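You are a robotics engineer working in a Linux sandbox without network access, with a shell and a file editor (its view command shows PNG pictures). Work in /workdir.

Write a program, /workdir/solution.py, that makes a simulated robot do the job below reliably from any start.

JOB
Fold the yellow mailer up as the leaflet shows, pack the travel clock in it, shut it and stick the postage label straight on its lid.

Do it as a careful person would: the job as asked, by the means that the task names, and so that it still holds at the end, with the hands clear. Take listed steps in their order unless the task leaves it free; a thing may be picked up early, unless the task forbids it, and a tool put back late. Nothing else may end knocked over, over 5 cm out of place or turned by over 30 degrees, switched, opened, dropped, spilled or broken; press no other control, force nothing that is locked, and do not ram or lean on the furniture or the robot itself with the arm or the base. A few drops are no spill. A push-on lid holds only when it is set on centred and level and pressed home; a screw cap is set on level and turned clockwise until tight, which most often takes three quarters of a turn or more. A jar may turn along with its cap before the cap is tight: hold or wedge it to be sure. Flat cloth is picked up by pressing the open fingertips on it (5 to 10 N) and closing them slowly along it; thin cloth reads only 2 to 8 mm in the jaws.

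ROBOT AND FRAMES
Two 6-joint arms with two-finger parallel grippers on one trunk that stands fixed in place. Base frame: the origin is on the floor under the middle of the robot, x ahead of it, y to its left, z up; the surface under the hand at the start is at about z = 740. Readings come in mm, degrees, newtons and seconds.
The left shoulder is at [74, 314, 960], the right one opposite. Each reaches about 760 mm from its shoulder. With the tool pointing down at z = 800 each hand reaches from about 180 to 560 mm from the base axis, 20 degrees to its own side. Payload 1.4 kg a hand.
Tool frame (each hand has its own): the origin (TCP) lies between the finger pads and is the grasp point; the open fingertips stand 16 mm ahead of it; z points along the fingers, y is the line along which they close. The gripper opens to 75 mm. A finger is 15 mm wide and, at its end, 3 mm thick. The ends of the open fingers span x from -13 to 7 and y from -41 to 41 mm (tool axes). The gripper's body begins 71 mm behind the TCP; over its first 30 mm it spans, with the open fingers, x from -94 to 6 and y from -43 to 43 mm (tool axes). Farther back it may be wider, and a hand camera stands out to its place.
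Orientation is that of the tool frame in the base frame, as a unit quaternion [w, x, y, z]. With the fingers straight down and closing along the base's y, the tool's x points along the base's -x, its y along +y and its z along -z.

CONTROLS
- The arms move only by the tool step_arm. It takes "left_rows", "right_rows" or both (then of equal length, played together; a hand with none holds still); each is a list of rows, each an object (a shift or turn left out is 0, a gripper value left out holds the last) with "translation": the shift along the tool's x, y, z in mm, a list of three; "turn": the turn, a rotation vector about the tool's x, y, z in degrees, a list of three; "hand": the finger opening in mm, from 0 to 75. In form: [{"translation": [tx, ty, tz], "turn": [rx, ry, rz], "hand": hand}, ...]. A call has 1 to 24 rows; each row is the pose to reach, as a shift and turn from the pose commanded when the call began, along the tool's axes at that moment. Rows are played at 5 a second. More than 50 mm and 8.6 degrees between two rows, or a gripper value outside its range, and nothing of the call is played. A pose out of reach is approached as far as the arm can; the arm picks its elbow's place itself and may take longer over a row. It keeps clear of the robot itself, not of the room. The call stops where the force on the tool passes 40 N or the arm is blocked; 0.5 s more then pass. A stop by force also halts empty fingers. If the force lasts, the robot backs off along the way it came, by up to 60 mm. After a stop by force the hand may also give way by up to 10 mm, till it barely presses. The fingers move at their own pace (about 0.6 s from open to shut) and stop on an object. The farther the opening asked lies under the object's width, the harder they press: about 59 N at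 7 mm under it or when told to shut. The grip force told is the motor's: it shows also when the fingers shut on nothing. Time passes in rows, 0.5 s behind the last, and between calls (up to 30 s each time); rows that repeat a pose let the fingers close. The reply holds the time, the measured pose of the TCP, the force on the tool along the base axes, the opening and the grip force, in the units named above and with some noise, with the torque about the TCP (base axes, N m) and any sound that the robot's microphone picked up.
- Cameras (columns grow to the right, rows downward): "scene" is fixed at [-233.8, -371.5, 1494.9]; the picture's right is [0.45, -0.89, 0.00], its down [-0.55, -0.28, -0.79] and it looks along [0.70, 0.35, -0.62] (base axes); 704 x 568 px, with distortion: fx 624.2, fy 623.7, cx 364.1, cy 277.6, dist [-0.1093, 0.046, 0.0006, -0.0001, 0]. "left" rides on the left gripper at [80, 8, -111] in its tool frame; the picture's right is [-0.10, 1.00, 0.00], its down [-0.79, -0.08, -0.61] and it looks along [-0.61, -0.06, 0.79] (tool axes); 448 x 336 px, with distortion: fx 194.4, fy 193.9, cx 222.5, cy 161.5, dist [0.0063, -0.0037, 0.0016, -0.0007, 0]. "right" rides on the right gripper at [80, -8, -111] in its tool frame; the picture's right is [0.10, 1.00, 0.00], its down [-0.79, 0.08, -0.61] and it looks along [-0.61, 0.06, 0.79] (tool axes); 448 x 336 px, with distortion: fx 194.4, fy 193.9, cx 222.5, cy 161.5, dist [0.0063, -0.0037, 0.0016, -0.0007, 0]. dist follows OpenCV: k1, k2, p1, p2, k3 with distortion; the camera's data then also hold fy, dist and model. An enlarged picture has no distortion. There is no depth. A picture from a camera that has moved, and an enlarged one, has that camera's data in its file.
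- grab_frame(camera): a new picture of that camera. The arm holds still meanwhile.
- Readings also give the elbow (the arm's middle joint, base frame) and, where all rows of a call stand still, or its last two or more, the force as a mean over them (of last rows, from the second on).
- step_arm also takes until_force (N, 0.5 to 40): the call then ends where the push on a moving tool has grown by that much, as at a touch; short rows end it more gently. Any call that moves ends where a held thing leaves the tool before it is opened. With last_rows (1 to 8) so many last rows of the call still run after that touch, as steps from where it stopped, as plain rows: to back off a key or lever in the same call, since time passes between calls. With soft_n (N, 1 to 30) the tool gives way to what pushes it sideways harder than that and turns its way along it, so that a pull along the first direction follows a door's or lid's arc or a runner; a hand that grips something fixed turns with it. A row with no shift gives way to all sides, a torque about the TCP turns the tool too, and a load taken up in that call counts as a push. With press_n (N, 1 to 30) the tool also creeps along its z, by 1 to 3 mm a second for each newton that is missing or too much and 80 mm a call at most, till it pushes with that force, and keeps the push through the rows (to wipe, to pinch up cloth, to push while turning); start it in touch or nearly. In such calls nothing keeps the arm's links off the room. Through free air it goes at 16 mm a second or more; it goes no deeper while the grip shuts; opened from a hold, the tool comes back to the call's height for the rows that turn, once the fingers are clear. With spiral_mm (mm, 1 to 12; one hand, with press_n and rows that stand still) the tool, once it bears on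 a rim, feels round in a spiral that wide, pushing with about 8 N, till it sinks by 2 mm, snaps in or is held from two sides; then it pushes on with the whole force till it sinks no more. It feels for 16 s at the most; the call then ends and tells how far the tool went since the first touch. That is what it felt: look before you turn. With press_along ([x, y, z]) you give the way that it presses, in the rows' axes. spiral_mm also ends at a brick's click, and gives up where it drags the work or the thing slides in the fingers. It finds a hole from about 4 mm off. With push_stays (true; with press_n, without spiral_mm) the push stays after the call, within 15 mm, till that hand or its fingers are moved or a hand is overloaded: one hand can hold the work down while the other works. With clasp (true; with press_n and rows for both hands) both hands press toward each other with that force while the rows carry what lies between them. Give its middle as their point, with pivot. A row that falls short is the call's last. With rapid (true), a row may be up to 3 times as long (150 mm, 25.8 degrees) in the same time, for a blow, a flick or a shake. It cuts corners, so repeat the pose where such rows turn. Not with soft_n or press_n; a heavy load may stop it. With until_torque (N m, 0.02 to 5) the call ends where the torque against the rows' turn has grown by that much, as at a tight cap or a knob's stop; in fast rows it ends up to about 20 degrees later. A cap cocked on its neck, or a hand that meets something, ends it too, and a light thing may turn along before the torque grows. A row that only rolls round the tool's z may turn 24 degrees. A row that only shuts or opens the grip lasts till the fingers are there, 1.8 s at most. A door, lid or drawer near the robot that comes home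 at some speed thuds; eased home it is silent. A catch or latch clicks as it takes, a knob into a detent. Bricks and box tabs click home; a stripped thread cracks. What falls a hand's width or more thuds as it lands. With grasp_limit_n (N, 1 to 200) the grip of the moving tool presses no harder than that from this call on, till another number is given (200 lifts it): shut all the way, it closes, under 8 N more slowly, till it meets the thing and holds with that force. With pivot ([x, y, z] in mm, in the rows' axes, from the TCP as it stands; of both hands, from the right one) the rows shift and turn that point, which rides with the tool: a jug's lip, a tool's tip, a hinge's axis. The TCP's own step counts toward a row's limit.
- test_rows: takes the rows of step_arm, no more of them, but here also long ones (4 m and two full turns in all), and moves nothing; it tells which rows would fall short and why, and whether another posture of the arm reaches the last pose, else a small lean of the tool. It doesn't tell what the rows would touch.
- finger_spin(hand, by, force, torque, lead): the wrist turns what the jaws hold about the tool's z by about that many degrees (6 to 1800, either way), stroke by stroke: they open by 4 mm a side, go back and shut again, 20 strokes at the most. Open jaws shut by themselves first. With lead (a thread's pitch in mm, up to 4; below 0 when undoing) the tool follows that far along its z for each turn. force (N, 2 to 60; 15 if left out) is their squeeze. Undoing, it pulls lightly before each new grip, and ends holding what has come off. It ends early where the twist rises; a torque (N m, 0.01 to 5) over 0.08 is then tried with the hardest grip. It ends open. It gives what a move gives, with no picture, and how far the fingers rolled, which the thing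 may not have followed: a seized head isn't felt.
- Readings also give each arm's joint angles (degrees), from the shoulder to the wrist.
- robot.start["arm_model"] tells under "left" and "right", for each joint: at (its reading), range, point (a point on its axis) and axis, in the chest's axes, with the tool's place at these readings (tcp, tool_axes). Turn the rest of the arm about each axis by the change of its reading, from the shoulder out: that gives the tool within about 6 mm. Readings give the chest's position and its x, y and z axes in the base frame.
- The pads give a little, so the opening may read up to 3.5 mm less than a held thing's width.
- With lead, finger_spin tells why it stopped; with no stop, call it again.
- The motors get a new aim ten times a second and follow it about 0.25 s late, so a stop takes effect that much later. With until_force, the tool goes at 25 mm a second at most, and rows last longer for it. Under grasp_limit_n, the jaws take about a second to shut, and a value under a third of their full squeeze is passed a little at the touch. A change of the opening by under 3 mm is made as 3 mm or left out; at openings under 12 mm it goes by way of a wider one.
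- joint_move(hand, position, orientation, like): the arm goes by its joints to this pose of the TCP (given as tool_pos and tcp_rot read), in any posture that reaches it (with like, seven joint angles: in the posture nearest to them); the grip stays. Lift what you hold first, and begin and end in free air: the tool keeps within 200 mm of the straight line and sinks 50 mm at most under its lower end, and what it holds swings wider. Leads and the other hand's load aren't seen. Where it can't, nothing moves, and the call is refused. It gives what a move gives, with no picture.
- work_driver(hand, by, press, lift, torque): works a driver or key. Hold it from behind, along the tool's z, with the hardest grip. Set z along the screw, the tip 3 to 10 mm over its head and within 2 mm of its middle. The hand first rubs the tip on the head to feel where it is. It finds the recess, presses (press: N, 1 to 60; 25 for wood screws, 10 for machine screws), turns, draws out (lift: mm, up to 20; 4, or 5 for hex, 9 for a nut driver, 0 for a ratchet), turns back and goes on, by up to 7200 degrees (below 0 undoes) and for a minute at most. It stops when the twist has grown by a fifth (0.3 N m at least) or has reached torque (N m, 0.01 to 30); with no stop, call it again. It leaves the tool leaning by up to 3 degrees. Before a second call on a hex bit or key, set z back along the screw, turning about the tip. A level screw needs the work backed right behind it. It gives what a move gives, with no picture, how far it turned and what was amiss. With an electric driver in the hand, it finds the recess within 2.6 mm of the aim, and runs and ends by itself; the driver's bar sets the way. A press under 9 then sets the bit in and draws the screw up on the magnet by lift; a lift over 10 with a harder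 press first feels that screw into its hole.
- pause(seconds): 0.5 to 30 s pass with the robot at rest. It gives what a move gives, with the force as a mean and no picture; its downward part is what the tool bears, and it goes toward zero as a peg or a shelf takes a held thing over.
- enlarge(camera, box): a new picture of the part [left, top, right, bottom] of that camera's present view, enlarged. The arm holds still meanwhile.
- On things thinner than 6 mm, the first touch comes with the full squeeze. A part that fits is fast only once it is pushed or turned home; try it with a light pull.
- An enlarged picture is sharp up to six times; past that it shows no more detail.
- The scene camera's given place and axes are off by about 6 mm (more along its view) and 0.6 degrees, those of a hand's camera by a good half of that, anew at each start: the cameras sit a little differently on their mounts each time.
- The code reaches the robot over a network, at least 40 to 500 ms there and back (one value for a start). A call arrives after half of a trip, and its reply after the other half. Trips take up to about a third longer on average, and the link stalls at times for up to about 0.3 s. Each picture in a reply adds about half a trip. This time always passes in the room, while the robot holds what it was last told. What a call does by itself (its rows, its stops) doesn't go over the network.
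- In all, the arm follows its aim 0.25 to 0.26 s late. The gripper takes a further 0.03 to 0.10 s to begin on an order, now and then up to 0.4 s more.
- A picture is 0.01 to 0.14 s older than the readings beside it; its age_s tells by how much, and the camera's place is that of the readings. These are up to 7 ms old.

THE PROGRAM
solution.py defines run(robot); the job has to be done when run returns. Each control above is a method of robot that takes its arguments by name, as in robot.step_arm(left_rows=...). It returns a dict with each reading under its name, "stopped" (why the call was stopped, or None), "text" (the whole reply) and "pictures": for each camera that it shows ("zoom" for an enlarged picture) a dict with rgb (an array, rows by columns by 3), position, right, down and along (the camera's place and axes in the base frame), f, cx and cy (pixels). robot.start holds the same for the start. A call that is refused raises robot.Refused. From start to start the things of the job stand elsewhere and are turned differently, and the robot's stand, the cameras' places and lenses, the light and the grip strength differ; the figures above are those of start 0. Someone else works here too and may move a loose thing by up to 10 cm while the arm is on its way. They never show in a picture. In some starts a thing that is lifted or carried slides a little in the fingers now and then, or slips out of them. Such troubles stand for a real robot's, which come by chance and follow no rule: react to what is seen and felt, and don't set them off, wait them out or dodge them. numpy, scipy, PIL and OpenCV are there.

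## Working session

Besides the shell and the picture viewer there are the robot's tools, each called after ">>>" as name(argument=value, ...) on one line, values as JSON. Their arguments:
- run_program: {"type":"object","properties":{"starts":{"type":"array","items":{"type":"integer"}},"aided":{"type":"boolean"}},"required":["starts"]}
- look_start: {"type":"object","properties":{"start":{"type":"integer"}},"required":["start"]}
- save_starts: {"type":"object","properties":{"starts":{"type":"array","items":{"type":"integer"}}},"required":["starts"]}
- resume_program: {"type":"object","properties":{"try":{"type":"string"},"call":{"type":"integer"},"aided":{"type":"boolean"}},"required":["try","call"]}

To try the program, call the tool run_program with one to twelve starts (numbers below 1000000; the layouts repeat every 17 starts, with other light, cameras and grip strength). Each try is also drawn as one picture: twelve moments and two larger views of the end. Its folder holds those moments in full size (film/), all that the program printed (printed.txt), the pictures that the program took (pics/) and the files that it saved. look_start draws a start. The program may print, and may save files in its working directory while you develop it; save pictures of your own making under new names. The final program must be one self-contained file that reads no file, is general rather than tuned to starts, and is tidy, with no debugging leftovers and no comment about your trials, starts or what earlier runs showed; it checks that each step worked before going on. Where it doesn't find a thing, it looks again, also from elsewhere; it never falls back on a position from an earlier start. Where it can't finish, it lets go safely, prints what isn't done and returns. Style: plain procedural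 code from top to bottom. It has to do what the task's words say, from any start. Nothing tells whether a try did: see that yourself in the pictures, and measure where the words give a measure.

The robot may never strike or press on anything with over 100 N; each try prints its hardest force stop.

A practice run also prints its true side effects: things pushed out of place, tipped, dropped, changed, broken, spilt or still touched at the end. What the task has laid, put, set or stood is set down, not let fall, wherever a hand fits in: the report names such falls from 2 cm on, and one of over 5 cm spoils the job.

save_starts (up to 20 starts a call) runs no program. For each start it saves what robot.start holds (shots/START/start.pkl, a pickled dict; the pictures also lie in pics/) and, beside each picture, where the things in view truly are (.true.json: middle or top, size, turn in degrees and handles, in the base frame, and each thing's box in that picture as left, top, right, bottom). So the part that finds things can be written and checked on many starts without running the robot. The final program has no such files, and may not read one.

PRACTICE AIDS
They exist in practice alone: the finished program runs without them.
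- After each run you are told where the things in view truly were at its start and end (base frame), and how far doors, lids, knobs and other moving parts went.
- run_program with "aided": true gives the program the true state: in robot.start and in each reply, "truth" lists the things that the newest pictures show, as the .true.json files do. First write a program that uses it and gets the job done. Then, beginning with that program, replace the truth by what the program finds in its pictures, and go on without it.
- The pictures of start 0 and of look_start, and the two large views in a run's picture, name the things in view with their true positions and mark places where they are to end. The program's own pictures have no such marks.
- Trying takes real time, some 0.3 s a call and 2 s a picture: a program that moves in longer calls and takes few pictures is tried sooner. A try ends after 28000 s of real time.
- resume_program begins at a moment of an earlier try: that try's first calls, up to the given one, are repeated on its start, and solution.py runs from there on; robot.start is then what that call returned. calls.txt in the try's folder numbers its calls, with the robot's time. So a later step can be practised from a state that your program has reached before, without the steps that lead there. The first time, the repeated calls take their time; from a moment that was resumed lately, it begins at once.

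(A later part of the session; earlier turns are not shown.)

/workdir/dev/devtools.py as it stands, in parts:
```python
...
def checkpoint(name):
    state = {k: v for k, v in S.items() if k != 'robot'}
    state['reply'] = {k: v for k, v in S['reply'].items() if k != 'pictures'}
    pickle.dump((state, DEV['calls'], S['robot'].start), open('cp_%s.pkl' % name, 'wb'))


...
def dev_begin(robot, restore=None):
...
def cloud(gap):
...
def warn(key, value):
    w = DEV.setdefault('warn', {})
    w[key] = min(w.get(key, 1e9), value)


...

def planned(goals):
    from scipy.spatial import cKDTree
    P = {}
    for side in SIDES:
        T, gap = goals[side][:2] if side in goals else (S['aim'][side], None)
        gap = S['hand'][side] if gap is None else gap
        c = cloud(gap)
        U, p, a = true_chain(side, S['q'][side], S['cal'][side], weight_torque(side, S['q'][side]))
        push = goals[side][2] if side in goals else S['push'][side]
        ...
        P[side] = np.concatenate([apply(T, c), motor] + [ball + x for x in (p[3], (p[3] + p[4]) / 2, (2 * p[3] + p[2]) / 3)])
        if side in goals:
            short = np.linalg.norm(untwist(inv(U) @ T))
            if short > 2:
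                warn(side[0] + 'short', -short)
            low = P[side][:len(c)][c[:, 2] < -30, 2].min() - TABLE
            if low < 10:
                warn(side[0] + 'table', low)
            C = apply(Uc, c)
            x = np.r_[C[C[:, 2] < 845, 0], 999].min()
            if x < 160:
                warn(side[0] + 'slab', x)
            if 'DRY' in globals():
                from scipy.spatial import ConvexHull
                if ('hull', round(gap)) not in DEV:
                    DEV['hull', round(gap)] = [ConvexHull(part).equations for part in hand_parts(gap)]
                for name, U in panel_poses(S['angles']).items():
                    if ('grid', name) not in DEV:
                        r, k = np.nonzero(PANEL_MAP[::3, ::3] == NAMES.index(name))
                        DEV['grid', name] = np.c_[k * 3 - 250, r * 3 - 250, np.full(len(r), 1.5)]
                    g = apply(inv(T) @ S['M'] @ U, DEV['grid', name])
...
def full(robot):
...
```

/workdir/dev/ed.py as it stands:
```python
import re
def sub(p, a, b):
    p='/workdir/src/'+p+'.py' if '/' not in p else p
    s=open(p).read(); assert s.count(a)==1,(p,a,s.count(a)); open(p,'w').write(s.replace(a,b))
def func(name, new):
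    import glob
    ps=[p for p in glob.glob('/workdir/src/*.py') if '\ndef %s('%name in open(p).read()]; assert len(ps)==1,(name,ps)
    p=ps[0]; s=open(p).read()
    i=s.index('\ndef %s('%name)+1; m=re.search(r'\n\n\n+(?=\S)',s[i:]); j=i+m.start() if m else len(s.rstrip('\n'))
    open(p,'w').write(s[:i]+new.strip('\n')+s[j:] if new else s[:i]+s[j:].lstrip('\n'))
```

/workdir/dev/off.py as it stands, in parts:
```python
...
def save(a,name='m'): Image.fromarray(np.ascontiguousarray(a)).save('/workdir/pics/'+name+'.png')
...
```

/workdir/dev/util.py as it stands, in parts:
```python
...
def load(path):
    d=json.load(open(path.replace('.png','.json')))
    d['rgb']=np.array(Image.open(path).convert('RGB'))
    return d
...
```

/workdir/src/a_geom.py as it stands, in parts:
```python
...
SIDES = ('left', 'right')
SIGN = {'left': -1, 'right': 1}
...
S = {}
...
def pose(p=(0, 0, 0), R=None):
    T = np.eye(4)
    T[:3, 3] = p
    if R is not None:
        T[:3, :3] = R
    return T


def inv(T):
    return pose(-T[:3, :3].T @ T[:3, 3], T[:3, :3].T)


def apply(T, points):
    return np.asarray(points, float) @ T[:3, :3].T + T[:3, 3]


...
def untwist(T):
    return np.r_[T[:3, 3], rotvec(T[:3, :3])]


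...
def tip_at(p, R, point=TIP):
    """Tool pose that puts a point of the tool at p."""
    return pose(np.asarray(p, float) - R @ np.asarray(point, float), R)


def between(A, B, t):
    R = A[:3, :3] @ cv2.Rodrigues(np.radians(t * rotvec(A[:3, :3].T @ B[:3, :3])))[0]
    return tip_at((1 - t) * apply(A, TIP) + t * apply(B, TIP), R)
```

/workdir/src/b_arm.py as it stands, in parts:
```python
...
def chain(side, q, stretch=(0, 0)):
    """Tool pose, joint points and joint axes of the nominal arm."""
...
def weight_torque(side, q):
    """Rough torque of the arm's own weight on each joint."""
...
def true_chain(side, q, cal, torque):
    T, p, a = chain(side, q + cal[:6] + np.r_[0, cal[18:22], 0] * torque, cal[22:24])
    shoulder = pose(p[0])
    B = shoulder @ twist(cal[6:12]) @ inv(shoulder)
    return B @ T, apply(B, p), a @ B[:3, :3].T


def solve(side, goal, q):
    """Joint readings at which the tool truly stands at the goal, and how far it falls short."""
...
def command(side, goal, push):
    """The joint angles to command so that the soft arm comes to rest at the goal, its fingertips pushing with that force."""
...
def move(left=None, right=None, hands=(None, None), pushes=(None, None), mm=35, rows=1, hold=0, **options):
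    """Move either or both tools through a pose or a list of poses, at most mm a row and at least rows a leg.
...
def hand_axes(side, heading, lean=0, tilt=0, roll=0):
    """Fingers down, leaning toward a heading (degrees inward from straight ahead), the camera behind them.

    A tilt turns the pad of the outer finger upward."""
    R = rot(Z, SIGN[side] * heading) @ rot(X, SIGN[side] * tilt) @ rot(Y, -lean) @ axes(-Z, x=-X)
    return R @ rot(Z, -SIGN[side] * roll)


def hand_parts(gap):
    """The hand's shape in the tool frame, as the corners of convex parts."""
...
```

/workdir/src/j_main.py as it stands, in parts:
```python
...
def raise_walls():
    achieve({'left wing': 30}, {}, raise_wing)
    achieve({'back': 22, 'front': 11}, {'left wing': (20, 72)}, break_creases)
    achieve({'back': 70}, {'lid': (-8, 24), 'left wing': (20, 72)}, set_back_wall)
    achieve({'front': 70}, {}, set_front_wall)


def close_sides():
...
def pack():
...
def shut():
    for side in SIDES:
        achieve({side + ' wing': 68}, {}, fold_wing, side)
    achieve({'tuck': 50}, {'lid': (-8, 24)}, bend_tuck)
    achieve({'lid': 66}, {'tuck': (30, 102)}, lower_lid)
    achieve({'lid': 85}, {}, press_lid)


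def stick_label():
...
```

```bash
cd /workdir && grep '^#293' runs/076_start12/notes.txt; grep -A8 '== lock_side_wall left' runs/076_start9/notes.txt | cut -c1-330; echo;  for s in 7 10; do grep -A8 '== lock_side_wall right' runs/072_start$s/notes.txt | cut -c1-200| tail -9; done; sed -n '/== raise_side_wall left/,/== lock_side_wall left/p' runs/076_start12/notes.txt | cut -c1-170
```

```text
#293 t583 L(-49 2 6) e(-4 14 3) f(1 -1 -20) o24.5  |   the left forearm leant on something, up to 14 N stops so far: 1 stopped in row 6 (left hand): the arm was blocked (forearm on something outside); the commanded pose is now the measured one
== lock_side_wall left 271 
#272 t595 L(-113 -42 128) e(1 1 1) f(0 0 0) o74.9 R(114 -41 129) e(1 2 3) f(0 0 -1) o74.9  |  
  fit 0.96 s0.000 d(8 1 -0.8) F=90/88 B=90/88 lo=90/90 lt=90/79 li=90/100 lfe=90/89 lbe=90/89 rfe=74/84
== inspect 274 
#275 t597 L(-120 -45 128) e(1 1 1) f(0 0 0) o74.9 R(160 -24 111) e(0 1 1) f(0 0 0) o74.9  |  
#276 t600 L(-43 -12 12) e(2 0 1) f(0 0 -1) o23.7  M 398 36 742 y-92 t1 |  
#277 t602 L(-44 6 10) e(1 18 7) f(2 0 -22) o23.7  M 399 35 741 y-92 t0 |   the left forearm leant on something, up to 17 N stops so far: 1 stopped in row 6 (left hand): the arm was blocked (forearm on something outside); the commanded pose is now the measured one
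STOPPED stopped in row 6 (left hand): the arm was blocked (forearm on something outside); the commanded pose is now the measured one None
#278 t604 L(-46 2 8) e(-2 -4 -2) f(0 0 0) o48.6 R(160 -24 111) e(0 0 0) f(0 0 0) o74.9  M 399 36 743 y-92 t2 | F=88  stops so far: 1

== lock_side_wall right 332 
#333 t756 L(-115 -43 127) e(-1 1 0) f(0 0 0) o75.0 R(113 -44 128) e(0 -1 1) f(0 0 -1) o75.0  |  
  fit 0.97 s0.000 d(-6 -2 -1.2) F=90/91 B=87/89 ro=91/90 rt=90/79 ri=90/100 rfe=90/89 rbe=90/89
== inspect 335 
#336 t759 L(-160 -26 110) e(0 -1 0) f(0 0 0) o75.0 R(120 -40 128) e(0 -1 1) f(0 0 -1) o75.0  |  
#337 t762 R(44 -13 11) e(-1 -1 0) f(0 0 0) o23.6  |  
#338 t764 R(50 -17 -1) e(5 -5 -4) f(0 0 -19) o23.6  |  
#339 t766 L(-184 -3 12) e(0 1 0) f(0 0 0) o40.0  |  
#340 t769 L(-173 -3 4) e(2 1 0) f(4 0 -2) o40.2  |  
== lock_side_wall right 313 
#314 t754 L(-114 -42 127) e(0 2 1) f(0 0 0) o74.9 R(112 -44 126) e(-1 -1 -1) f(0 0 0) o74.9  |  
  fit 0.97 s0.001 d(5 3 2.9) F=89/91 B=89/90 ro=91/90 rt=90/77 ri=90/102 rfe=90/90 rbe=90/89
== inspect 316 
#317 t758 L(-160 -24 110) e(0 1 0) f(0 0 1) o74.9 R(106 -52 125) e(0 0 -2) f(0 0 1) o74.9  |  
#318 t761 R(45 -13 12) e(0 -1 1) f(0 0 0) o24.0  |  
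#319 t763 R(50 -20 -4) e(5 -8 -7) f(0 0 -19) o24.0  |  
#320 t766 L(-185 -3 11) e(-1 1 0) f(0 0 0) o40.1  |  
#321 t769 L(-173 -3 4) e(1 0 1) f(5 0 -3) o40.3  |  
== raise_side_wall left 228 
#229 t464 L(-113 -43 126) e(1 1 -1) f(0 -1 1) o74.9 R(114 -46 126) e(1 -3 -1) f(0 0 0) o74.6  |  
  fit 0.99 s0.000 d(1 -0 -0.1) lo=41/42
== inspect 231 
#232 t466 L(-161 -24 110) e(-1 1 0) f(0 0 0) o74.9  |  
#233 t468 R(48 -15 11) e(3 -3 0) f(0 0 -1) o24.0  |  
#234 t470 R(51 -15 0) e(6 -3 -3) f(0 0 -20) o24.0  |  
#235 t473 L(-198 0 39) e(1 0 -1) f(-1 -1 1) o13.9  |  
#236 t476 L(-91 0 95) e(1 0 0) f(1 0 0) o13.7  | lo=90 lt=5 li=4 lfe=90 lbe=90 
#237 t478 L(-101 1 91) e(6 1 2) f(0 0 0) o56.2  | lo=92 lt=10 li=9 lfe=97 lbe=95 
#238 t483 L(-70 5 27) e(3 5 5) f(-1 0 -3) o45.4  | lt=49 li=73 lfe=99 lbe=100 
== roll_side_wall left 238 
#239 t485 R(45 -10 56) e(0 2 1) f(0 0 0) o24.0  |  
#240 t489 R(98 -23 26) e(0 0 -1) f(0 0 1) o30.0  M 386 46 741 y-92 t0 | F=81 lo=90 lfe=89 lbe=95 rfe=67 
#241 t490 R(97 -24 26) e(0 -1 -1) f(0 0 1) o2.2  M 386 45 742 y-92 t0 | li=75 rfe=72 
#242 t493 L(-72 2 26) e(1 2 4) f(0 1 -3) o45.4 R(88 -18 19) e(0 -2 0) f(0 0 0) o1.9  M 385 45 742 y-92 t1 | F=92 lbe=92 rfe=87 
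#243 t494 R(86 -15 20) e(-2 0 1) f(0 0 0) o22.1  M 385 45 741 y-92 t0 | F=82 rfe=84 
#244 t496 R(92 -33 67) e(0 1 1) f(0 0 -1) o22.1  |  
#245 t498 R(99 19 33) e(-1 -1 1) f(0 0 -1) o30.0  |  
#246 t500 R(98 20 32) e(-2 0 1) f(0 0 -1) o1.9  M 384 47 742 y-92 t0 | lbe=90 rbe=69 
#247 t503 R(87 12 21) e(-1 3 2) f(0 0 -1) o1.9  M 387 46 741 y-91 t0 | lo=84 li=79 rbe=86 
#248 t504 R(87 12 21) e(-1 3 2) f(0 0 -1) o22.1  | rbe=81 
#249 t505 R(111 -19 55) e(-2 0 0) f(0 -1 1) o22.1  | B=83 
#250 t507 R(165 -21 134) e(0 -1 -1) f(0 0 0) o22.1  | L=0 
#251 t511 L(-84 0 11) e(0 0 0) f(0 0 -2) o8.4  M 385 43 744 y-90 t1 | lo=91 lt=57 li=122 
#252 t512  M 385 43 744 y-90 t2 |  
== pinch_side_wall left 252 
#253 t515 R(97 -20 23) e(-1 0 0) f(0 0 0) o30.0  M 385 43 744 y-90 t1 |  
#254 t516 R(99 -22 21) e(2 -1 -2) f(0 0 1) o1.9  M 385 43 744 y-91 t1 | rfe=70 
#255 t519 L(-86 1 11) e(-2 1 0) f(0 -1 -2) o8.4 R(89 -16 19) e(1 -1 0) f(0 0 0) o1.9  M 387 45 743 y-89 t1 | lt=60 li=120 rfe=85 
#256 t521 R(88 -16 19) e(1 -1 0) f(0 0 0) o22.1  |  
#257 t522 R(92 -32 67) e(0 1 0) f(0 0 0) o22.1  | rfe=82 
#258 t525 R(100 14 24) e(0 -1 -1) f(0 0 0) o30.0  M 387 45 742 y-90 t1 |  
#259 t526 R(100 15 24) e(1 0 0) f(0 0 0) o1.9  | rbe=70 
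#260 t529 R(87 10 21) e(-1 1 2) f(0 1 -1) o1.9  M 386 46 742 y-90 t0 | rbe=87 
#261 t530 R(87 11 22) e(-1 1 3) f(0 1 -1) o22.1  | rbe=81 
#262 t531 R(113 -18 56) e(0 1 0) f(0 -1 1) o22.1  |  
#263 t533 R(165 -20 135) e(0 0 0) f(0 0 0) o22.1  | B=85 
#264 t534 L(-86 -2 9) e(-2 -2 -2) f(0 0 -9) o8.4  M 385 46 742 y-90 t0 |  
#265 t536 L(-88 -5 7) e(-1 -2 -4) f(-3 -1 -15) o10.6  | lt=65 li=115 
#266 t538 L(-88 -6 7) e(1 -3 -5) f(-3 0 -15) o15.6  M 386 44 741 y-89 t0 | lt=76 li=104 
#267 t540 L(-87 -6 6) e(3 -3 -7) f(-3 0 -14) o21.1  M 386 42 741 y-89 t0 | lt=79 li=101 
== seat_tab left 267 
#268 t542 L(-86 -5 6) e(-1 -2 -5) f(-1 -2 -2) o8.9  M 381 44 742 y-90 t0 | lt=74 li=106 
#269 t545 R(96 -20 24) e(-1 0 0) f(0 0 0) o30.0  |  
#270 t546 R(99 -22 22) e(2 -2 -1) f(0 0 0) o2.2  M 381 45 742 y-90 t0 | rfe=70 
#271 t549 R(89 -18 18) e(1 -2 -1) f(0 0 1) o1.9  | F=92 rfe=85 
#272 t550 R(88 -18 17) e(1 -2 -2) f(0 0 1) o22.1  M 381 45 741 y-90 t0 | rw=-1 
#273 t552 R(90 -32 65) e(-2 1 -1) f(0 0 1) o22.1  M 381 45 742 y-90 t0 |  
#274 t554 R(100 14 25) e(1 -1 1) f(0 0 -1) o30.0  |  
#275 t555 R(98 15 27) e(-1 0 3) f(-1 1 -2) o1.9  | rbe=70 
#276 t558 R(88 9 23) e(0 -1 4) f(0 3 -3) o1.9  M 380 45 742 y-90 t0 | lw=0 rbe=86 
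#277 t560 R(89 9 20) e(1 -1 1) f(0 1 -1) o22.1  | rbe=81 
#278 t561 R(112 -19 56) e(-2 0 1) f(0 0 0) o22.1  |  
#279 t563 R(166 -21 135) e(1 -1 0) f(0 0 0) o22.1  | B=89 
#280 t564 L(-87 -8 5) e(-2 -5 -6) f(-1 -2 -6) o8.9  M 380 45 741 y-90 t0 |  
#281 t566 L(-87 -11 3) e(-1 -8 -8) f(-4 -1 -13) o10.1  M 379 45 742 y-90 t0 | L=-4 lt=77 li=103 
#282 t568 L(-83 -11 3) e(6 -8 -9) f(-4 0 -13) o14.4  M 381 39 741 y-89 t0 | lt=85 li=96  heard: click
#283 t570 L(-82 -11 4) e(8 -8 -9) f(-4 2 -15) o19.7  M 381 36 741 y-89 t0 | L=-8 lt=87 li=93 
== seat_tab left 283 
#284 t571 L(-73 0 13) e(17 3 0) f(-3 2 -3) o19.2  M 386 27 745 y-91 t2 |  
#285 t572 L(-81 -3 11) e(10 0 -2) f(-2 1 -2) o30.2  M 385 31 741 y-91 t0 | L=-1 lt=84 
#286 t573 L(-94 -2 13) e(2 1 -1) f(0 -1 1) o42.2  M 385 36 741 y-91 t0 |  
#287 t575 L(-86 -7 78) e(0 -2 -2) f(0 0 1) o60.2  M 385 35 741 y-91 t0 |  
== lock_side_wall left 287 
```

```bash
cd /workdir && grep -l 'forearm' runs/*/notes.txt | head -20; grep -h 'forearm' runs/0[0-6]*/notes.txt runs/07[0-5]*/notes.txt | cut -c1-220 | head; ls runs/076_start12/film; ls runs/076_start9/film; cat show
```

```text
runs/034_start8/notes.txt
runs/043_start8/notes.txt
runs/045_start8/notes.txt
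runs/053_start8/notes.txt
runs/076_start12/notes.txt
runs/076_start9/notes.txt
#93 t152 L(-96.8 20.4 97.2) e(-6.1 2.3 -3.9) f(1.5 -1.4 0) o3.8 R(19.4 -28.5 3.5) e(3.7 -10.5 -4.6) f(-0.1 -0.1 -19) o35.1  M 352 58 741 y-87 t0 | B=92 L=5 lw=33  the right forearm leant on something, up to 10 N
#95 t157  M 351 58 741 y-87 t0 | B=92 L=5 lw=32  the right forearm leant on something, up to 6 N
#96 t159 L(-95.1 89.1 89.2) e(-7.6 -7.6 -7.6) f(1.4 1.1 0) o2.9 R(20.5 -27.2 3.4) e(4.7 -9.2 -4.7) f(-0.5 -0.1 -20) o35.1  M 353 57 741 y-88 t0 | B=53 L=1 T=-1 lw=48  the right forearm leant on something, up to 13 N
#157 t267 L(-127 -26 220) e(-1 1 1) f(1 0 -1) o0.0  M 357 56 741 y-91 t0 | B=81  the right forearm leant on something, up to 7 N
#164 t277 L(-45 -15 4) e(-5 -4 -4) f(0 -1 -19) o30.2  |   the left forearm leant on something, up to 9 N
#165 t279 R(199 -2 8) e(-1 -2 0) f(0 0 0) o40.0  |   the left forearm leant on something, up to 8 N
#171 t310 R(125 -26 218) e(-1 1 -1) f(0 0 1) o0.0  M 356 57 741 y-92 t0 | B=80 ro=39  the left forearm leant on something, up to 8 N
#190 t336 L(-103 -25 14) e(-7 -7 -5) f(1 -1 -4) o2.0 R(78 2 25) e(-4 2 5) f(-2 1 -3) o8.7  M 357 63 744 y-90 t2 | F=90 rt=61 ri=118  the left forearm leant on something, up to 8 N
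#191 t338 L(-101 -25 14) e(-5 -7 -5) f(0 0 3) o26.1  M 359 65 746 y-92 t3 |   the left forearm leant on something, up to 8 N
00_0s.png
01_23s.png
02_60s.png
03_82s.png
04_105s.png
05_139s.png
06_204s.png
07_283s.png
08_378s.png
09_473s.png
10_650s.png
11_722s.png
00_0s.png
01_25s.png
02_66s.png
03_90s.png
04_116s.png
05_152s.png
06_218s.png
07_296s.png
08_370s.png
09_463s.png
10_635s.png
11_731s.png
#!/usr/bin/env python3
import sys; sys.path.insert(0,'/workdir/dev')
from off import *
a=sys.argv[1:]+[None]*5
V=views(a[0],'*'+(a[1] or '').replace('all',''))
if a[2]: 
    lo,hi=map(int,a[2].split('-')); V=[v for v in V if lo<=v['n']<=hi]
cols=int(a[3] or 3); w=int(a[4] or 448)
ims=[]
for v in V:
    im=cv2.resize(v['rgb'],(w,w*3//4),interpolation=cv2.INTER_AREA if v['rgb'].shape[1]>w else cv2.INTER_CUBIC)
    if v['name']!='scene': im=im[::-1,::-1].copy()
    cv2.putText(im,'%d %s'%(v['n'],v['name']),(3,14),0,.5,(255,0,0),1); ims.append(im)
save(montage(ims,cols,w,w*3//4))
```

View /workdir/runs/076_start9/film.png

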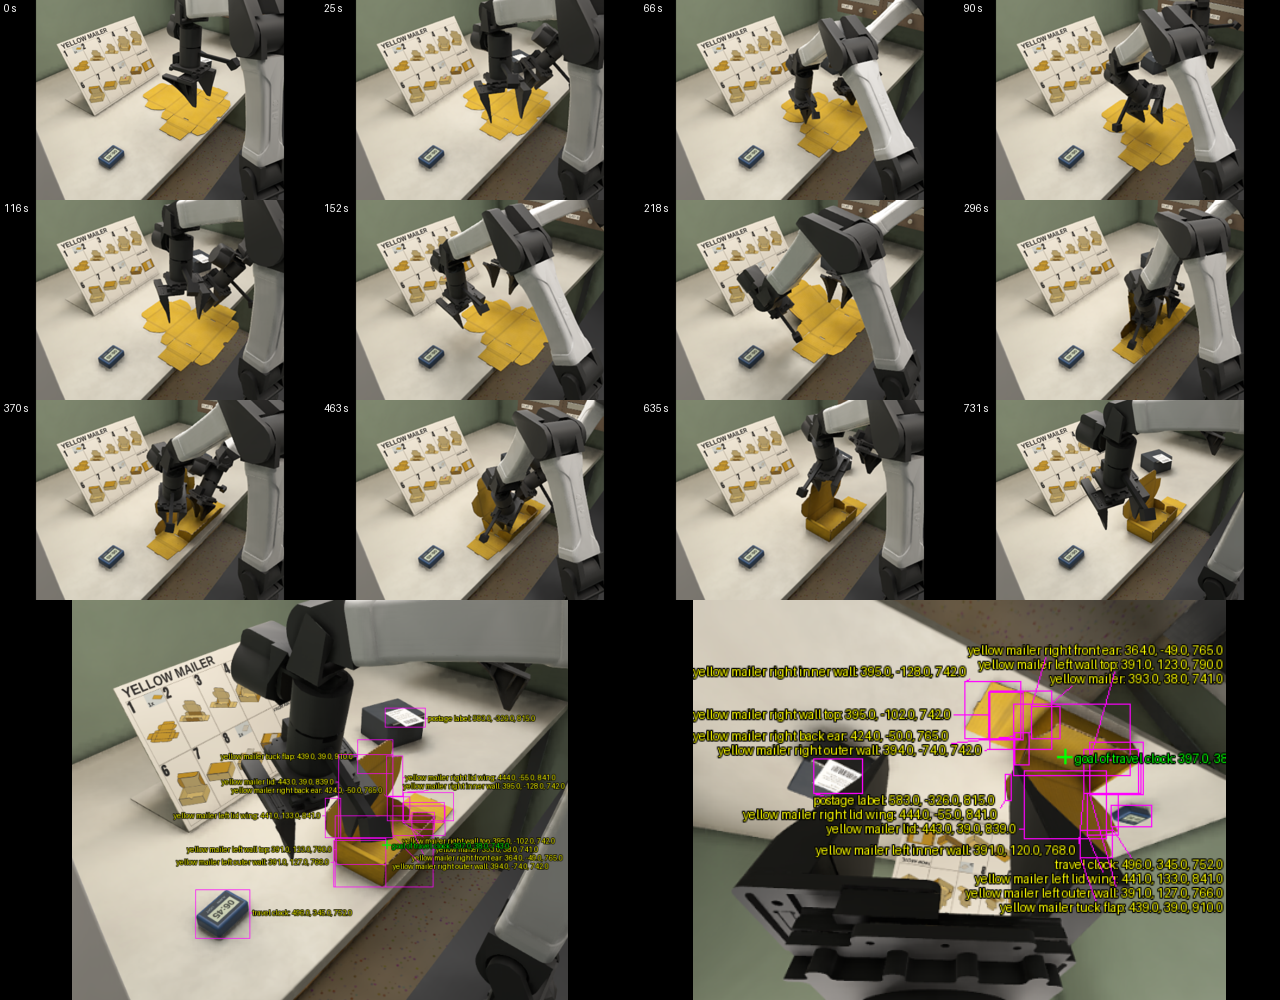

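```bash
cd /workdir && head -c 1500 runs/049_start*/notes.txt; echo; grep -A25 'def run' runs/049_start*/solution.py 2>/dev/null | tail -40; ls runs/049_start*; for s in 0 1 10; do grep -m1 -B1 STOPPED runs/076_start$s/notes.txt | cut -c1-150; done; for s in 9 12; do sed -n '/== set_back_wall/,/== set_front_wall/p' runs/076_start$s/notes.txt | cut -c1-150; done
```

```text
260 120 92.80904483795166

def run(robot):
    dev_begin(robot)
    rs=np.random.RandomState(1); out=[]
    def rows(side,Ts,gap):
        return [{'translation':d[:3].tolist(),'turn':d[3:].tolist(),'hand':gap} for d in (untwist(inv(S['cmd'][side])@T) for T in Ts)]
    def dist(P):
        w=[wrist_points(s,P[s]) for s in SIDES]
        return None if w[0] is None or w[1] is None else apart(*w)
    move(tip_at([350,300,860],hand_axes('left',40,20)),tip_at([350,-250,860],hand_axes('right',40,20)),hands=(20,20))
    t0=time.time()
    while len(out)<260 and time.time()-t0<400:
        R={s:hand_axes(s,rs.choice([0,0,rs.uniform(-20,110),rs.uniform(-20,110)]),rs.uniform(-5,48),rs.uniform(-10,22)) for s in SIDES}
        p={s:np.array([rs.uniform(330,420),rs.uniform(20,70),rs.uniform(765,850)]) for s in SIDES}
        P=lambda d:{s:tip_at(p[s]-SIGN[s]*d/2*Y,R[s]) for s in SIDES}
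        d=330
        while d>0 and (dist(P(d)) or 0)>150: d-=20
        if dist(P(d)) is None: continue
        Ts=[P(d+100)]+[P(d-5*k) for k in range(22)]
        try: r=robot.test_rows(**{s+'_rows':rows(s,[T[s] for T in Ts],20.) for s in SIDES})['text']
        except robot.Refused as e: r='REF'+str(e)
        out.append((Ts,r))
    body=[]
    while len(body)<120 and time.time()-t0<600:
        s=SIDES[len(body)%2]
        R=hand_axes(s,rs.choice([0,rs.uniform(-20,70)]),rs.uniform(0,50),rs.uniform(-10,22))
        T=tip_at([350,-SIGN[s]*rs.uniform(-60,220),rs.uniform(735,810)],R)
calls.txt
film
film.png
notes.txt
pics
printed.txt
self.pkl
solution.py
#155 t236 R(38 -89 46) e(-7 3 29) f(-22 22 -35) o40.0  |   right hand out of reach, approached as far as the arm can: row 6 (row 6: the arm would meet
STOPPED None row 6: the arm would meet the robot's body; short by 30.0 mm and 3.0 deg
#166 t277 R(43 -91 30) e(-2 1 14) f(-14 11 -17) o39.9  |   right hand out of reach, approached as far as the arm can: row 6 (row 6: the arm would meet
STOPPED None row 6: the arm would meet the robot's body; short by 14.0 mm and 1.0 deg
#175 t344 R(43 -92 31) e(-2 0 14) f(-6 5 -8) o40.1  |   right hand out of reach, approached as far as the arm can: row 6 (row 6: the arm would meet th
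STOPPED None row 6: the arm would meet the robot's body; short by 16.0 mm and 1.0 deg
== set_back_wall 151 
#152 t262 L(-114 -42 128) e(0 1 1) f(0 0 -1) o74.9 R(114 -44 128) e(0 0 2) f(0 0 -1) o74.9  |  
  fit 0.94 s0.000 d(-0 -1 -0.5) B=80/85
== inspect 154 
#155 t266 L(-100 -36 87) e(0 -1 -3) f(-1 -1 2) o74.9 R(91 -71 89) e(1 -1 -1) f(0 0 0) o74.9  |  
#156 t268 L(-41 11 11) e(1 0 0) f(0 0 0) o13.8  | B=82 
#157 t271 L(-45 -1 -4) e(-3 -12 -7) f(-1 0 -23) o13.8  M 374 45 741 y-91 t0 |  
#158 t273 R(45 -95 13) e(0 -2 -3) f(1 -1 2) o39.8  |  
#159 t275 R(42 -62 26) e(-3 10 8) f(0 2 1) o39.8  | F=38 
#160 t280 R(45 -6 23) e(0 -3 3) f(-1 4 -6) o40.3  | F=135 
#161 t296  | lfe=-2 rfe=-2 
#162 t299 R(44 -79 36) e(-1 2 0) f(1 -1 1) o39.8  | F=74 
#163 t300 R(42 -81 97) e(-3 0 1) f(0 0 0) o39.8  |  
#164 t302 R(164 -20 134) e(-1 0 -1) f(0 0 1) o39.8  |  
#165 t305 L(-42 -19 71) e(0 0 -2) f(-1 -1 1) o13.8  |  
== set_front_wall 165 
== set_back_wall 151 
#152 t234 L(-113 -44 127) e(1 -1 0) f(0 0 0) o74.6 R(114 -43 127) e(0 0 1) f(0 0 0) o74.9  |  
  fit 0.95 s0.000 d(-0 -0 -0.2) B=83/86
== inspect 154 
#155 t238 L(-100 -36 89) e(0 -1 -1) f(-1 0 1) o74.6 R(90 -71 89) e(0 -1 -1) f(0 0 0) o74.9  |  
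#156 t240 L(-42 11 12) e(0 0 1) f(0 0 -1) o14.2  | B=81 
#157 t242 L(-47 2 -3) e(-5 -9 -6) f(0 0 -24) o14.2  |  
#158 t244 R(47 -94 18) e(2 -1 1) f(-2 2 -4) o40.1  |  
#159 t246 R(41 -62 26) e(-4 9 7) f(1 2 2) o40.1  | F=40 
#160 t251 R(44 -6 23) e(-1 -3 4) f(0 3 -6) o40.3  | F=135 
#161 t267  |  
#162 t269 R(45 -80 36) e(0 2 0) f(1 -1 1) o40.1  | F=76 
#163 t270 R(45 -81 98) e(0 1 2) f(-1 1 -1) o40.1  |  
#164 t273 R(164 -21 134) e(-1 -1 -1) f(0 0 1) o40.1  |  
#165 t275 L(-43 -18 74) e(-1 1 1) f(1 1 -1) o14.2  |  
== set_front_wall 165 
```

```bash
cd /workdir && cat > dev/x.py <<'E'
def run(robot):
    dev_begin(robot)
    rs=np.random.RandomState(2); out=[]
    def rows(side,Ts,gap):
        return [{'translation':d[:3].tolist(),'turn':d[3:].tolist(),'hand':gap} for d in (untwist(inv(S['cmd'][side])@T) for T in Ts)]
    move(tip_at([350,380,900],hand_axes('left',40,20)),tip_at([350,-300,900],hand_axes('right',40,20)),hands=(40,40))
    t0=time.time()
    while len(out)<500 and time.time()-t0<900:
        s=SIDES[len(out)%2]
        post=rs.choice([0,90,90,rs.uniform(-10,110)]),rs.uniform(10,55),rs.choice([rs.uniform(-35,-15),rs.uniform(-55,25)])
        R=hand_axes(s,*post)
        p=np.array([380,-SIGN[s]*rs.uniform(-150,220),rs.choice([rs.uniform(720,780),rs.uniform(720,900)])])
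        Ts=[tip_at(p-X*k*4,R) for k in range(70)]
        q=solve(s,Ts[0],[SIGN[s]*35,50,70,60,90,0])[0]
        for k,T in enumerate(Ts):
            q,short=solve(s,T,q)
            if min(apply(T,hand_parts(40).reshape(-1,3))[:,0].min(),chain(s,q)[1][3:,0].min()-40)<185: break
        if short>1: continue
        Ts=[Ts[max(k-12,0)]]+[pose(-X*4*j)@Ts[k] for j in range(23)]
        try: r=robot.test_rows(**{s+'_rows':rows(s,Ts,40.)})['text']
        except robot.Refused as e: r='REF'+str(e)
        out.append((s,post,Ts,r))
    pickle.dump(out,open('body.pkl','wb')); checkpoint('end')
E
./mk x
```

```text
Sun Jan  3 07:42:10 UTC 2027
```

>>> run_program(starts=[8], aided=true)

```text
start 8: the program ran to its end; ended at 37 s after 501 calls; force stops 0; side effects: none; picture: runs/077_start8/film.png
truly, at the start (base frame, mm): yellow mailer middle [394.0, 2.0, 741.0], turned -104.0 degrees; travel clock middle [454.0, 381.0, 752.0], turned -168.0 degrees; yellow mailer inside top [398.0, 1.0, 743.0], turned -104.0 degrees; postage label middle [493.0, -245.0, 815.0], turned -107.0 degrees; yellow mailer right inner wall middle [353.0, -159.0, 741.0], turned to 0.0 degrees (shut 90.0, open 0.0); yellow mailer right wall top middle [360.0, -134.0, 741.0], turned to 0.0 degrees (shut 90.0, open 0.0); yellow mailer right front ear middle [296.0, -84.0, 741.0], turned to -0.0 degrees (shut 90.0, open 0.0); yellow mailer right outer wall middle [367.0, -107.0, 741.0], turned to -0.0 degrees (shut 90.0, open 0.0); yellow mailer right back ear middle [440.0, -120.0, 741.0], turned to 0.0 degrees (shut 90.0, open 0.0); yellow mailer front wall middle [321.0, 20.0, 741.0], turned to 0.0 degrees (shut 90.0, open 0.0); yellow mailer back wall middle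 [467.0, -17.0, 741.0], turned to -0.0 degrees (shut 90.0, open 0.0); yellow mailer right lid wing middle [517.0, -126.0, 741.0], turned to 0.0 degrees (shut 90.0, open 0.0); label feeder middle [532.0, -257.0, 777.0], turned -107.0 degrees; yellow mailer lid middle [539.0, -35.0, 741.0], turned to -0.0 degrees (shut 90.0, open 0.0); yellow mailer left front ear middle [348.0, 124.0, 741.0], turned to -0.0 degrees (shut 90.0, open 0.0); yellow mailer left outer wall middle [422.0, 111.0, 741.0], turned to -0.0 degrees (shut 90.0, open 0.0)
truly, at the end (base frame, mm): yellow mailer middle [394.0, 2.0, 741.0], turned -104.0 degrees; travel clock middle [454.0, 381.0, 752.0], turned -168.0 degrees; yellow mailer inside top [398.0, 1.0, 743.0], turned -104.0 degrees; postage label middle [493.0, -245.0, 815.0], turned -107.0 degrees; letter box door of flat 8 middle [292.0, -496.0, 1007.0], turned to 0.0 degrees (shut 0.0, open 88.0); yellow mailer right inner wall middle [353.0, -159.0, 741.0], turned to 0.0 degrees (shut 90.0, open 0.0); label feeder middle [532.0, -257.0, 777.0], turned -107.0 degrees; yellow mailer right wall top middle [360.0, -134.0, 741.0], turned to 0.0 degrees (shut 90.0, open 0.0); letter box lock of flat 7 middle [462.0, -510.0, 990.0], turned to 0.0 degrees (shut 0.0, open 90.0); yellow mailer right outer wall middle [367.0, -107.0, 741.0], turned to -0.0 degrees (shut 90.0, open 0.0); yellow mailer right back ear middle [440.0, -120.0, 741.0], turned to 0.0 degrees (shut 90.0, open 0.0); yellow mailer right front ear middle [296.0, -84.0, 741.0], turned to -0.0 degrees (shut 90.0, open 0.0); yellow mailer left inner wall middle [435.0, 163.0, 741.0], turned to 0.0 degrees (shut 90.0, open 0.0); yellow mailer right lid wing middle [517.0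, -126.0, 741.0], turned to 0.0 degrees (shut 90.0, open 0.0); letter box door of flat 7 middle [562.0, -496.0, 1007.0], turned to 0.0 degrees (shut 0.0, open 88.0); yellow mailer left front ear middle [348.0, 124.0, 741.0], turned to -0.0 degrees (shut 90.0, open 0.0)
truly, parts that move: yellow mailer right inner wall turns from 90 (shut) to 0 (open) degrees: 0 at the start, 0 to 0 on the way, 0 at the end; yellow mailer right wall top turns from 90 (shut) to 0 (open) degrees: 0 at the start, 0 to 0 on the way, 0 at the end; yellow mailer right front ear turns from 90 (shut) to 0 (open) degrees: -0 at the start, -0 to -0 on the way, -0 at the end; yellow mailer right outer wall turns from 90 (shut) to 0 (open) degrees: -0 at the start, -0 to -0 on the way, -0 at the end; yellow mailer right back ear turns from 90 (shut) to 0 (open) degrees: 0 at the start, 0 to 0 on the way, 0 at the end; yellow mailer front wall turns from 90 (shut) to 0 (open) degrees: 0 at the start, 0 to 0 on the way, 0 at the end; yellow mailer back wall turns from 90 (shut) to 0 (open) degrees: -0 at the start, -0 to -0 on the way, -0 at the end; yellow mailer right lid wing turns from 90 (shut) to 0 (open) degrees: 0 at the start, 0 to 0 on the way, 0 at the end
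```

```bash
cd /workdir && cat dev/off.py | head -20; cat > /tmp/b.py <<'E'
import sys; sys.path.insert(0,'/workdir/dev')
from off import *
import collections
out=pickle.load(open('/workdir/runs/077_start8/body.pkl','rb'))
S.update(pickle.load(open('/workdir/runs/077_start8/cp_end.pkl','rb'))[0])
print(out[0][3][:400])
D=[]
for s,post,Ts,r in out:
    m=re.search(r'row (\d+): ([^;]*);',r)
    if not m or 'body' not in m[2] or int(m[1])<3: continue
    T=between(Ts[int(m[1])-2],Ts[int(m[1])-1],.5)
    q=solve(s,T,[SIGN[s]*35,50,70,60,90,0])[0]; U,p,a=chain(s,q)
    c=apply(T,hand_parts(40).reshape(-1,3))
    D.append((s,post,T,q,p,a,c))
print(len(D)); pickle.dump(D,open('/tmp/D.pkl','wb'))
import matplotlib; matplotlib.use('Agg')
E
python3 /tmp/b.py
```

```text
import glob,pickle,types,os,sys,time
for _f in sorted(glob.glob('/workdir/src/[a-y]_*.py')): exec(compile(open(_f).read(),_f,'exec'))
from PIL import Image
np.set_printoptions(suppress=True,precision=2,linewidth=200)
note=print
def keep(v): pass
def heard(): pass
def save(a,name='m'): Image.fromarray(np.ascontiguousarray(a)).save('/workdir/pics/'+name+'.png')
def start(s):
    st=pickle.load(open('/workdir/shots/%d/start.pkl'%(s%17),'rb')); begin(types.SimpleNamespace(start=st)); return st
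def loadview(f):
    v=pickle.load(open(f,'rb')); v['rgb']=cv2.imdecode(v['rgb'],1); v['n']=int(os.path.basename(f)[:4]); return v
def rundir(r):
    if r in ('-',None): return sorted(glob.glob('/workdir/runs/*'))[-1]
    a=str(r).split('_'); return sorted(glob.glob('/workdir/runs/%03d_*%s'%(int(a[0]),'start'+a[1] if len(a)>1 else '')) or glob.glob('/workdir/runs/%03d_*start%s_*'%(int(a[0]),a[1])))[0]
def views(r,pat='*'): return [loadview(f) for f in sorted(glob.glob(rundir(r)+'/views/'+pat+'.pkl'))]
def montage(ims,cols=3,w=448,h=350):
    ims=[cv2.resize(i,(w,h),interpolation=cv2.INTER_AREA if i.shape[1]>w else cv2.INTER_CUBIC) for i in ims]
    while len(ims)%cols: ims.append(ims[0]*0)
    return np.vstack([np.hstack(ims[i:i+cols]) for i in range(0,len(ims),cols)])
left hand would fall short: row 24 (row 24: the arm would meet the robot's body; short by 4.0 mm and 0.0 degrees; no clear posture reaches the last pose from here; it does with the tool turned by [3.0, 9.0, -11.0] degrees about the base axes)
348Traceback (most recent call last):
  File "/tmp/b.py", line 16, in <module>
    import matplotlib; matplotlib.use('Agg')
    ^^^^^^^^^^^^^^^^^
ModuleNotFoundError: No module named 'matplotlib'
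```

```bash
cd /workdir && cat > /tmp/b2.py <<'E'
import sys; sys.path.insert(0,'/workdir/dev')
from off import *
D=pickle.load(open('/tmp/D.pkl','rb'))
im=np.full((700,1300,3),255,np.uint8)
for s,post,T,q,p,a,c in D:
    body=c[:8]; cam=c[16:24]; mot=c[8:16]; fing=c[24:]
    cands={'body':(body[body[:,0].argmin()],(255,0,0)),'cam':(cam[cam[:,0].argmin()],(0,160,0)),'mot':(mot[mot[:,0].argmin()],(200,0,200)),'fing':(fing[fing[:,0].argmin()],(0,0,0)),
      'w4':(p[4]-40*X,(0,0,255)),'w3':(p[3]-40*X,(0,200,200))}
    for k,(P,col) in cands.items():
        cv2.circle(im,(int((P[0]-50)*3),int((1080-P[2])*1.8)),2,col,-1)
        cv2.circle(im,(650+int((P[0]-50)*3),int(350-P[1]*-SIGN[s]*.9)),2,col,-1) if P[0]<260 else 0
for x in range(60,260,20):
    for o in (0,650): cv2.line(im,(o+(x-50)*3,0),(o+(x-50)*3,700),(200,200,200)); cv2.putText(im,str(x),(o+(x-50)*3,690),0,.4,(0,0,0))
for z in range(700,1080,20): cv2.putText(im,str(z),(0,int((1080-z)*1.8)),0,.4,(0,0,0))
for y in range(-300,400,50): cv2.putText(im,str(y),(650,int(350-y*.9)),0,.4,(0,0,0))
save(im)
E
python3 /tmp/b2.py
```

```text
(no output)
```

View /workdir/pics/m.png

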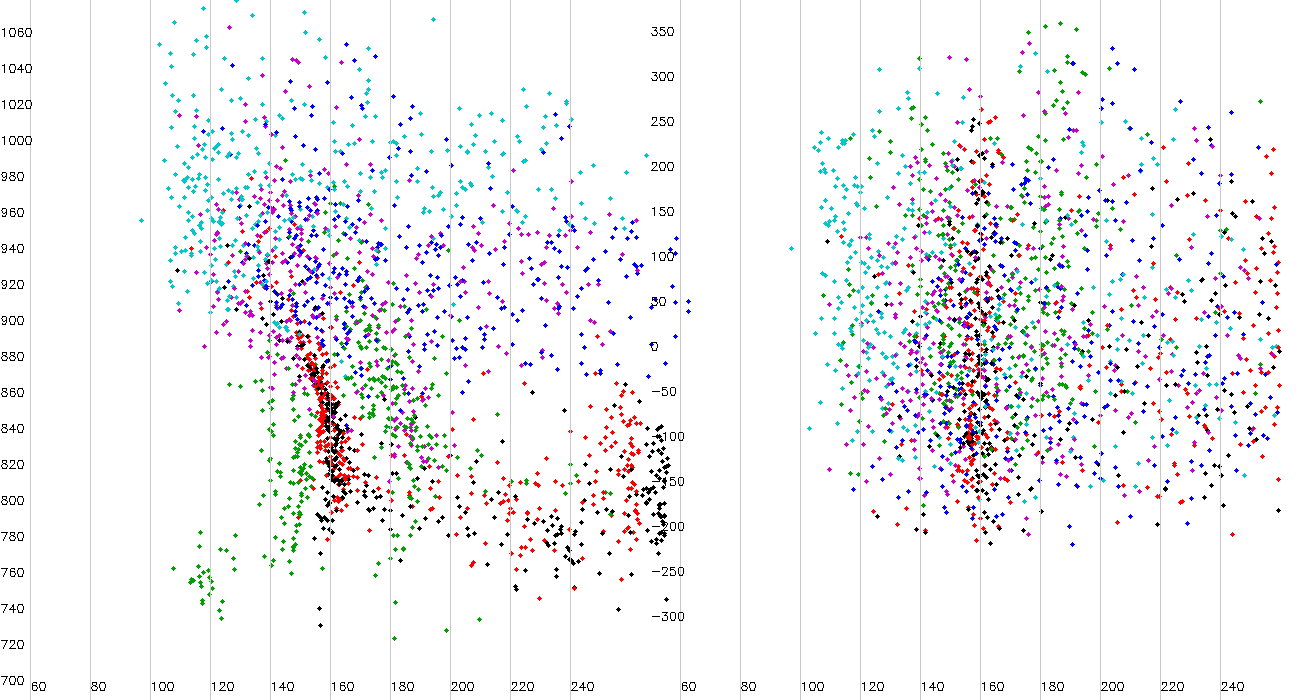

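```bash
cd /workdir && cat > /tmp/b3.py <<'E'
import sys; sys.path.insert(0,'/workdir/dev')
from off import *
D=pickle.load(open('/tmp/D.pkl','rb'))
def dense(parts):
    out=[]
    for part in parts:
        c=part.reshape(2,2,2,3); w=np.c_[1-np.linspace(0,1,5),np.linspace(0,1,5)]
        out.append(np.einsum('ia,jb,kc,abcd->ijkd',w,w,w,c).reshape(-1,3))
    return np.array(out)
P=dense(hand_parts(40))
def res(x,full=False):
    a,top,bot,m,mc,wa,wm=x; o=[]
    for s,post,T,q,p,ax,c in D:
        C=apply(T,P)
        f=lambda C:np.hypot(np.maximum(C[...,0]-a,0),np.maximum(np.maximum(C[...,2]-top,bot-C[...,2]),0))
        d=f(C).min(1)-m; d[2]-=mc
        e=np.r_[d[0],d[1],d[2],d[3:].min(),p[3,0]-wa,f(p[3:5]).min()-m-wm]
        o.append(e if full else e.min())
    return np.array(o)
fit=least_squares(res,[125,855,790,35,-10,150,35],loss='soft_l1',f_scale=3,diff_step=1e-3)
print(fit.x); E=res(fit.x,True)
for k,n in enumerate('body mot cam fing w3x wslab'.split()):
    sel=E.argmin(1)==k
    if sel.any(): print(n,sel.sum(),np.percentile(E[sel,k],[0,10,50,90,100]))
for d,e in zip(D,E):
    if e.min()>9: print(d[0],np.round(d[1]),e.round(),d[4][3].round(),d[3].round())
E
python3 /tmp/b3.py
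```

```text
[165.72 863.75 786.59   0.    -0.    91.21  39.46]
body 154 [-0. -0. -0. -0. -0.]
mot 32 [-0.   -0.   -0.   -0.    0.38]
cam 114 [-0. -0. -0. -0. -0.]
fing 35 [-0. -0. -0. -0. -0.]
wslab 13 [-2.8  -1.14  0.13  0.84  1.72]
```

```bash
cd /workdir && python3 - <<'E'
s=open('/tmp/b3.py').read()
s=s.replace("a,top,bot,m,mc,wa,wm=x;","a,top,bot,mc,wa,wm=x; m=MM;").replace("fit=least_squares(res,[125,855,790,35,-10,150,35],loss='soft_l1',f_scale=3,diff_step=1e-3)","""for MM in (30,50,90,70):
    fit=least_squares(res,[160-MM,890-MM,750+MM,-10,150,35],loss='soft_l1',f_scale=3,diff_step=1e-3); print(MM,fit.cost,fit.x)""")
open('/tmp/b3.py','w').write(s)
E
python3 /tmp/b3.py | head -50
```

```text
30 1550.629932268713 [129.65 848.93 802.08 -10.76 144.    43.77]
50 1729.364617865474 [110.19 841.85 811.55 -10.84 145.76  42.07]
90 2107.5928510490176 [ 72.76 823.1  832.43 -11.3  147.42  42.3 ]
70 1924.985608884068 [ 91.54 831.93 823.03 -11.16 147.26  42.31]
[ 91.54 831.93 823.03 -11.16 147.26  42.31]
body 54 [-10.49  -5.19  -2.11   2.59   3.62]
mot 33 [-11.37  -8.17  -1.83   4.67   6.92]
cam 116 [-13.21  -8.05   0.24   5.84  10.49]
fing 109 [-29.76  -1.93   1.05   4.31   6.31]
w3x 15 [-10.23  -3.45  -0.03   2.99   5.45]
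wslab 21 [-13.96  -7.29   0.91   7.01   9.58]
right [  0.  50. -25.] [ 85.  27.  10. 101.  67.  45.] [214.  30. 964.] [ 65.  43. 110.  20. 144.  49.]
right [ 90.  44. -52.] [ 67.  24. 102.  81.  57.  10.] [204. -11. 879.] [ 64.  54. 119. -56. 102. -56.]
right [  0.  12. -27.] [ 99. 120.   9. 104. 158. 130.] [306.  -8. 993.] [ 50.  41. 104.  48. 116.  50.]
left [ 17.  44. -20.] [71. 26. 10. 89. 55. 46.] [202.  -6. 963.] [ 65.  39. 118.  -0. 133.  31.]
right [ 15.  47. -25.] [76. 25. 10. 94. 28. 37.] [ 175. -204.  955.] [ 40.  22. 165. -48. 125.   0.]
```

```bash
cd /workdir && python3 - <<'E'
import sys; sys.path.insert(0,'dev')
from ed import *
sub('/workdir/dev/devtools.py','''            C = apply(Uc, c)
            x = np.r_[C[C[:, 2] < 845, 0], 999].min()
            if x < 160:
                warn(side[0] + 'slab', x)
''','''            x = slab_gap(Uc, pc, c)
            if x < 8:
                warn(side[0] + 'slab', x)
''')
sub('/workdir/dev/devtools.py','''def planned(goals):''','''def slab_gap(U, p, c):
    f = lambda C: np.hypot(np.maximum(C[:, 0] - 130, 0), np.maximum(C[:, 2] - 850, 0)) - 30
    return min((f(apply(U, c)) + 10 * (c[:, 0] > 60)).min(), f(p[3:5]).min() - 44, p[3, 0] - 147)


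def planned(goals):''')
E
cat > dev/y.py <<'E'
def run(robot):
    global planned
    rec={}
    def planned(goals):
        name=[f.name for f in traceback.extract_stack() if f.name in 'raise_wing break_creases set_back_wall set_front_wall fold_ears raise_side_wall roll_side_wall pinch_side_wall stand_wall seat_tab leave_side_wall fold_wing bend_tuck lower_lid press_lid take_label lay_label slide_box'.split()]
        if not name: return
        for side,(T,gap,push) in goals.items():
            gap=S['hand'][side] if gap is None else gap
            q=S['q'][side]; U,p,a=true_chain(side,q,S['cal'][side],weight_torque(side,q))
            Uc,pc,_=chain(side,command(side,T,push))
            r=rec.setdefault(name[-1],{}).setdefault(KEY[0],[99,199,0])
            r[0]=min(r[0],slab_gap(Uc,pc,cloud(gap)[::3])); r[1]=min(r[1],q[2]); r[2]=max(r[2],np.linalg.norm(untwist(inv(U)@T)))
    KEY=[0]
    for n in (0,1,7,9,10,12):
        KEY[0]=n
        d='/workdir/runs/076_start%d'%n
        k=re.findall(r'== calibrate (\d+)',open(d+'/notes.txt').read())[-1]
        st,_,robot.start=pickle.load(open(d+'/cp_%s.pkl'%k,'rb')); S.update(st); S['robot']=robot
        raise_walls(); close_sides(); pack(); shut(); stick_label()
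    for name,r in rec.items():
        print('%-16s'%name,' | '.join('%3d %3d %2d'%tuple(v) for v in r.values()))
E
time ./dry y
```

```text
raise_wing        99  48  0 |  99  53  0 |  99  64  0 |  99  60  0 |  99  17  3 |  99  68  0
break_creases     48  65  0 |  44  62  0 |  47  64  0 |  67  55  0 |  45  42  0 |  41  67  0
set_back_wall     99  42  0 |  99  47  0 |  99  40  0 |  99  33  0 |  99  17  7 |  99  39  0
set_front_wall    12 102  0 |  13 104  0 |  15  99  0 |  29  99  0 |  16  72  0 |  23 101  0
slide_box         85 117  0 |  88 118  0 |  90 114  0 |  99 115  0 |  89  83  0 |  90 116  0
fold_ears         71  60  4 |  72  58  4 |  71  61  4 |  61  55  0 |  72  53 13 |  65  58  1
raise_side_wall   55  93  0 |  64  95  0 |  63  91  0 |  69  89  0 |  54  64  0 |  63  92  0
roll_side_wall    57 115  0 |  63 116  0 |  63 113  0 |  66 113  0 |  57  86  0 |  62 114  0
stand_wall        38  99  0 |  38 101  0 |  40  96  0 |  53  97  0 |  35  58  0 |  42  99  0
pinch_side_wall   63 113  0 |  67 115  0 |  68 110  0 |  70 111  0 |  62  76  0 |  68 113  0
seat_tab          25  87  0 |  26  89  0 |  25  83  0 |  20  85  0 |  16  17  3 |  22  87  0
leave_side_wall   47  87  0 |  47  89  0 |  48  83  0 |  43  85  0 |  38  17  3 |  45  87  0
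fold_wing         81  92  0 |  86  90  0 |  82  90  0 |  92  91  0 |  74  90  0 |  82  93  0
bend_tuck         31  57  0 |  29  60  0 |  31  54  0 |  38  53  0 |  30  52  0 |  34  56  0
lower_lid         54  34  0 |  49  41  0 |  55  28  0 |  66  25  0 |  47  19  0 |  60  33  0
press_lid         43  75  0 |  41  78  0 |  44  71  0 |  62  73  0 |  37  65  0 |  51  75  0
take_label        64  89  0 |  64  88  0 |  66  84  0 |  81  88  0 |  63  76  0 |  71  89  0
lay_label         14  90  0 |  17  89  0 |  15  85  0 |  29  89  0 |  14  77  0 |  19  90  0
seconds 3672.8
real	0m44.667s
user	0m44.519s
sys	0m0.260s
```

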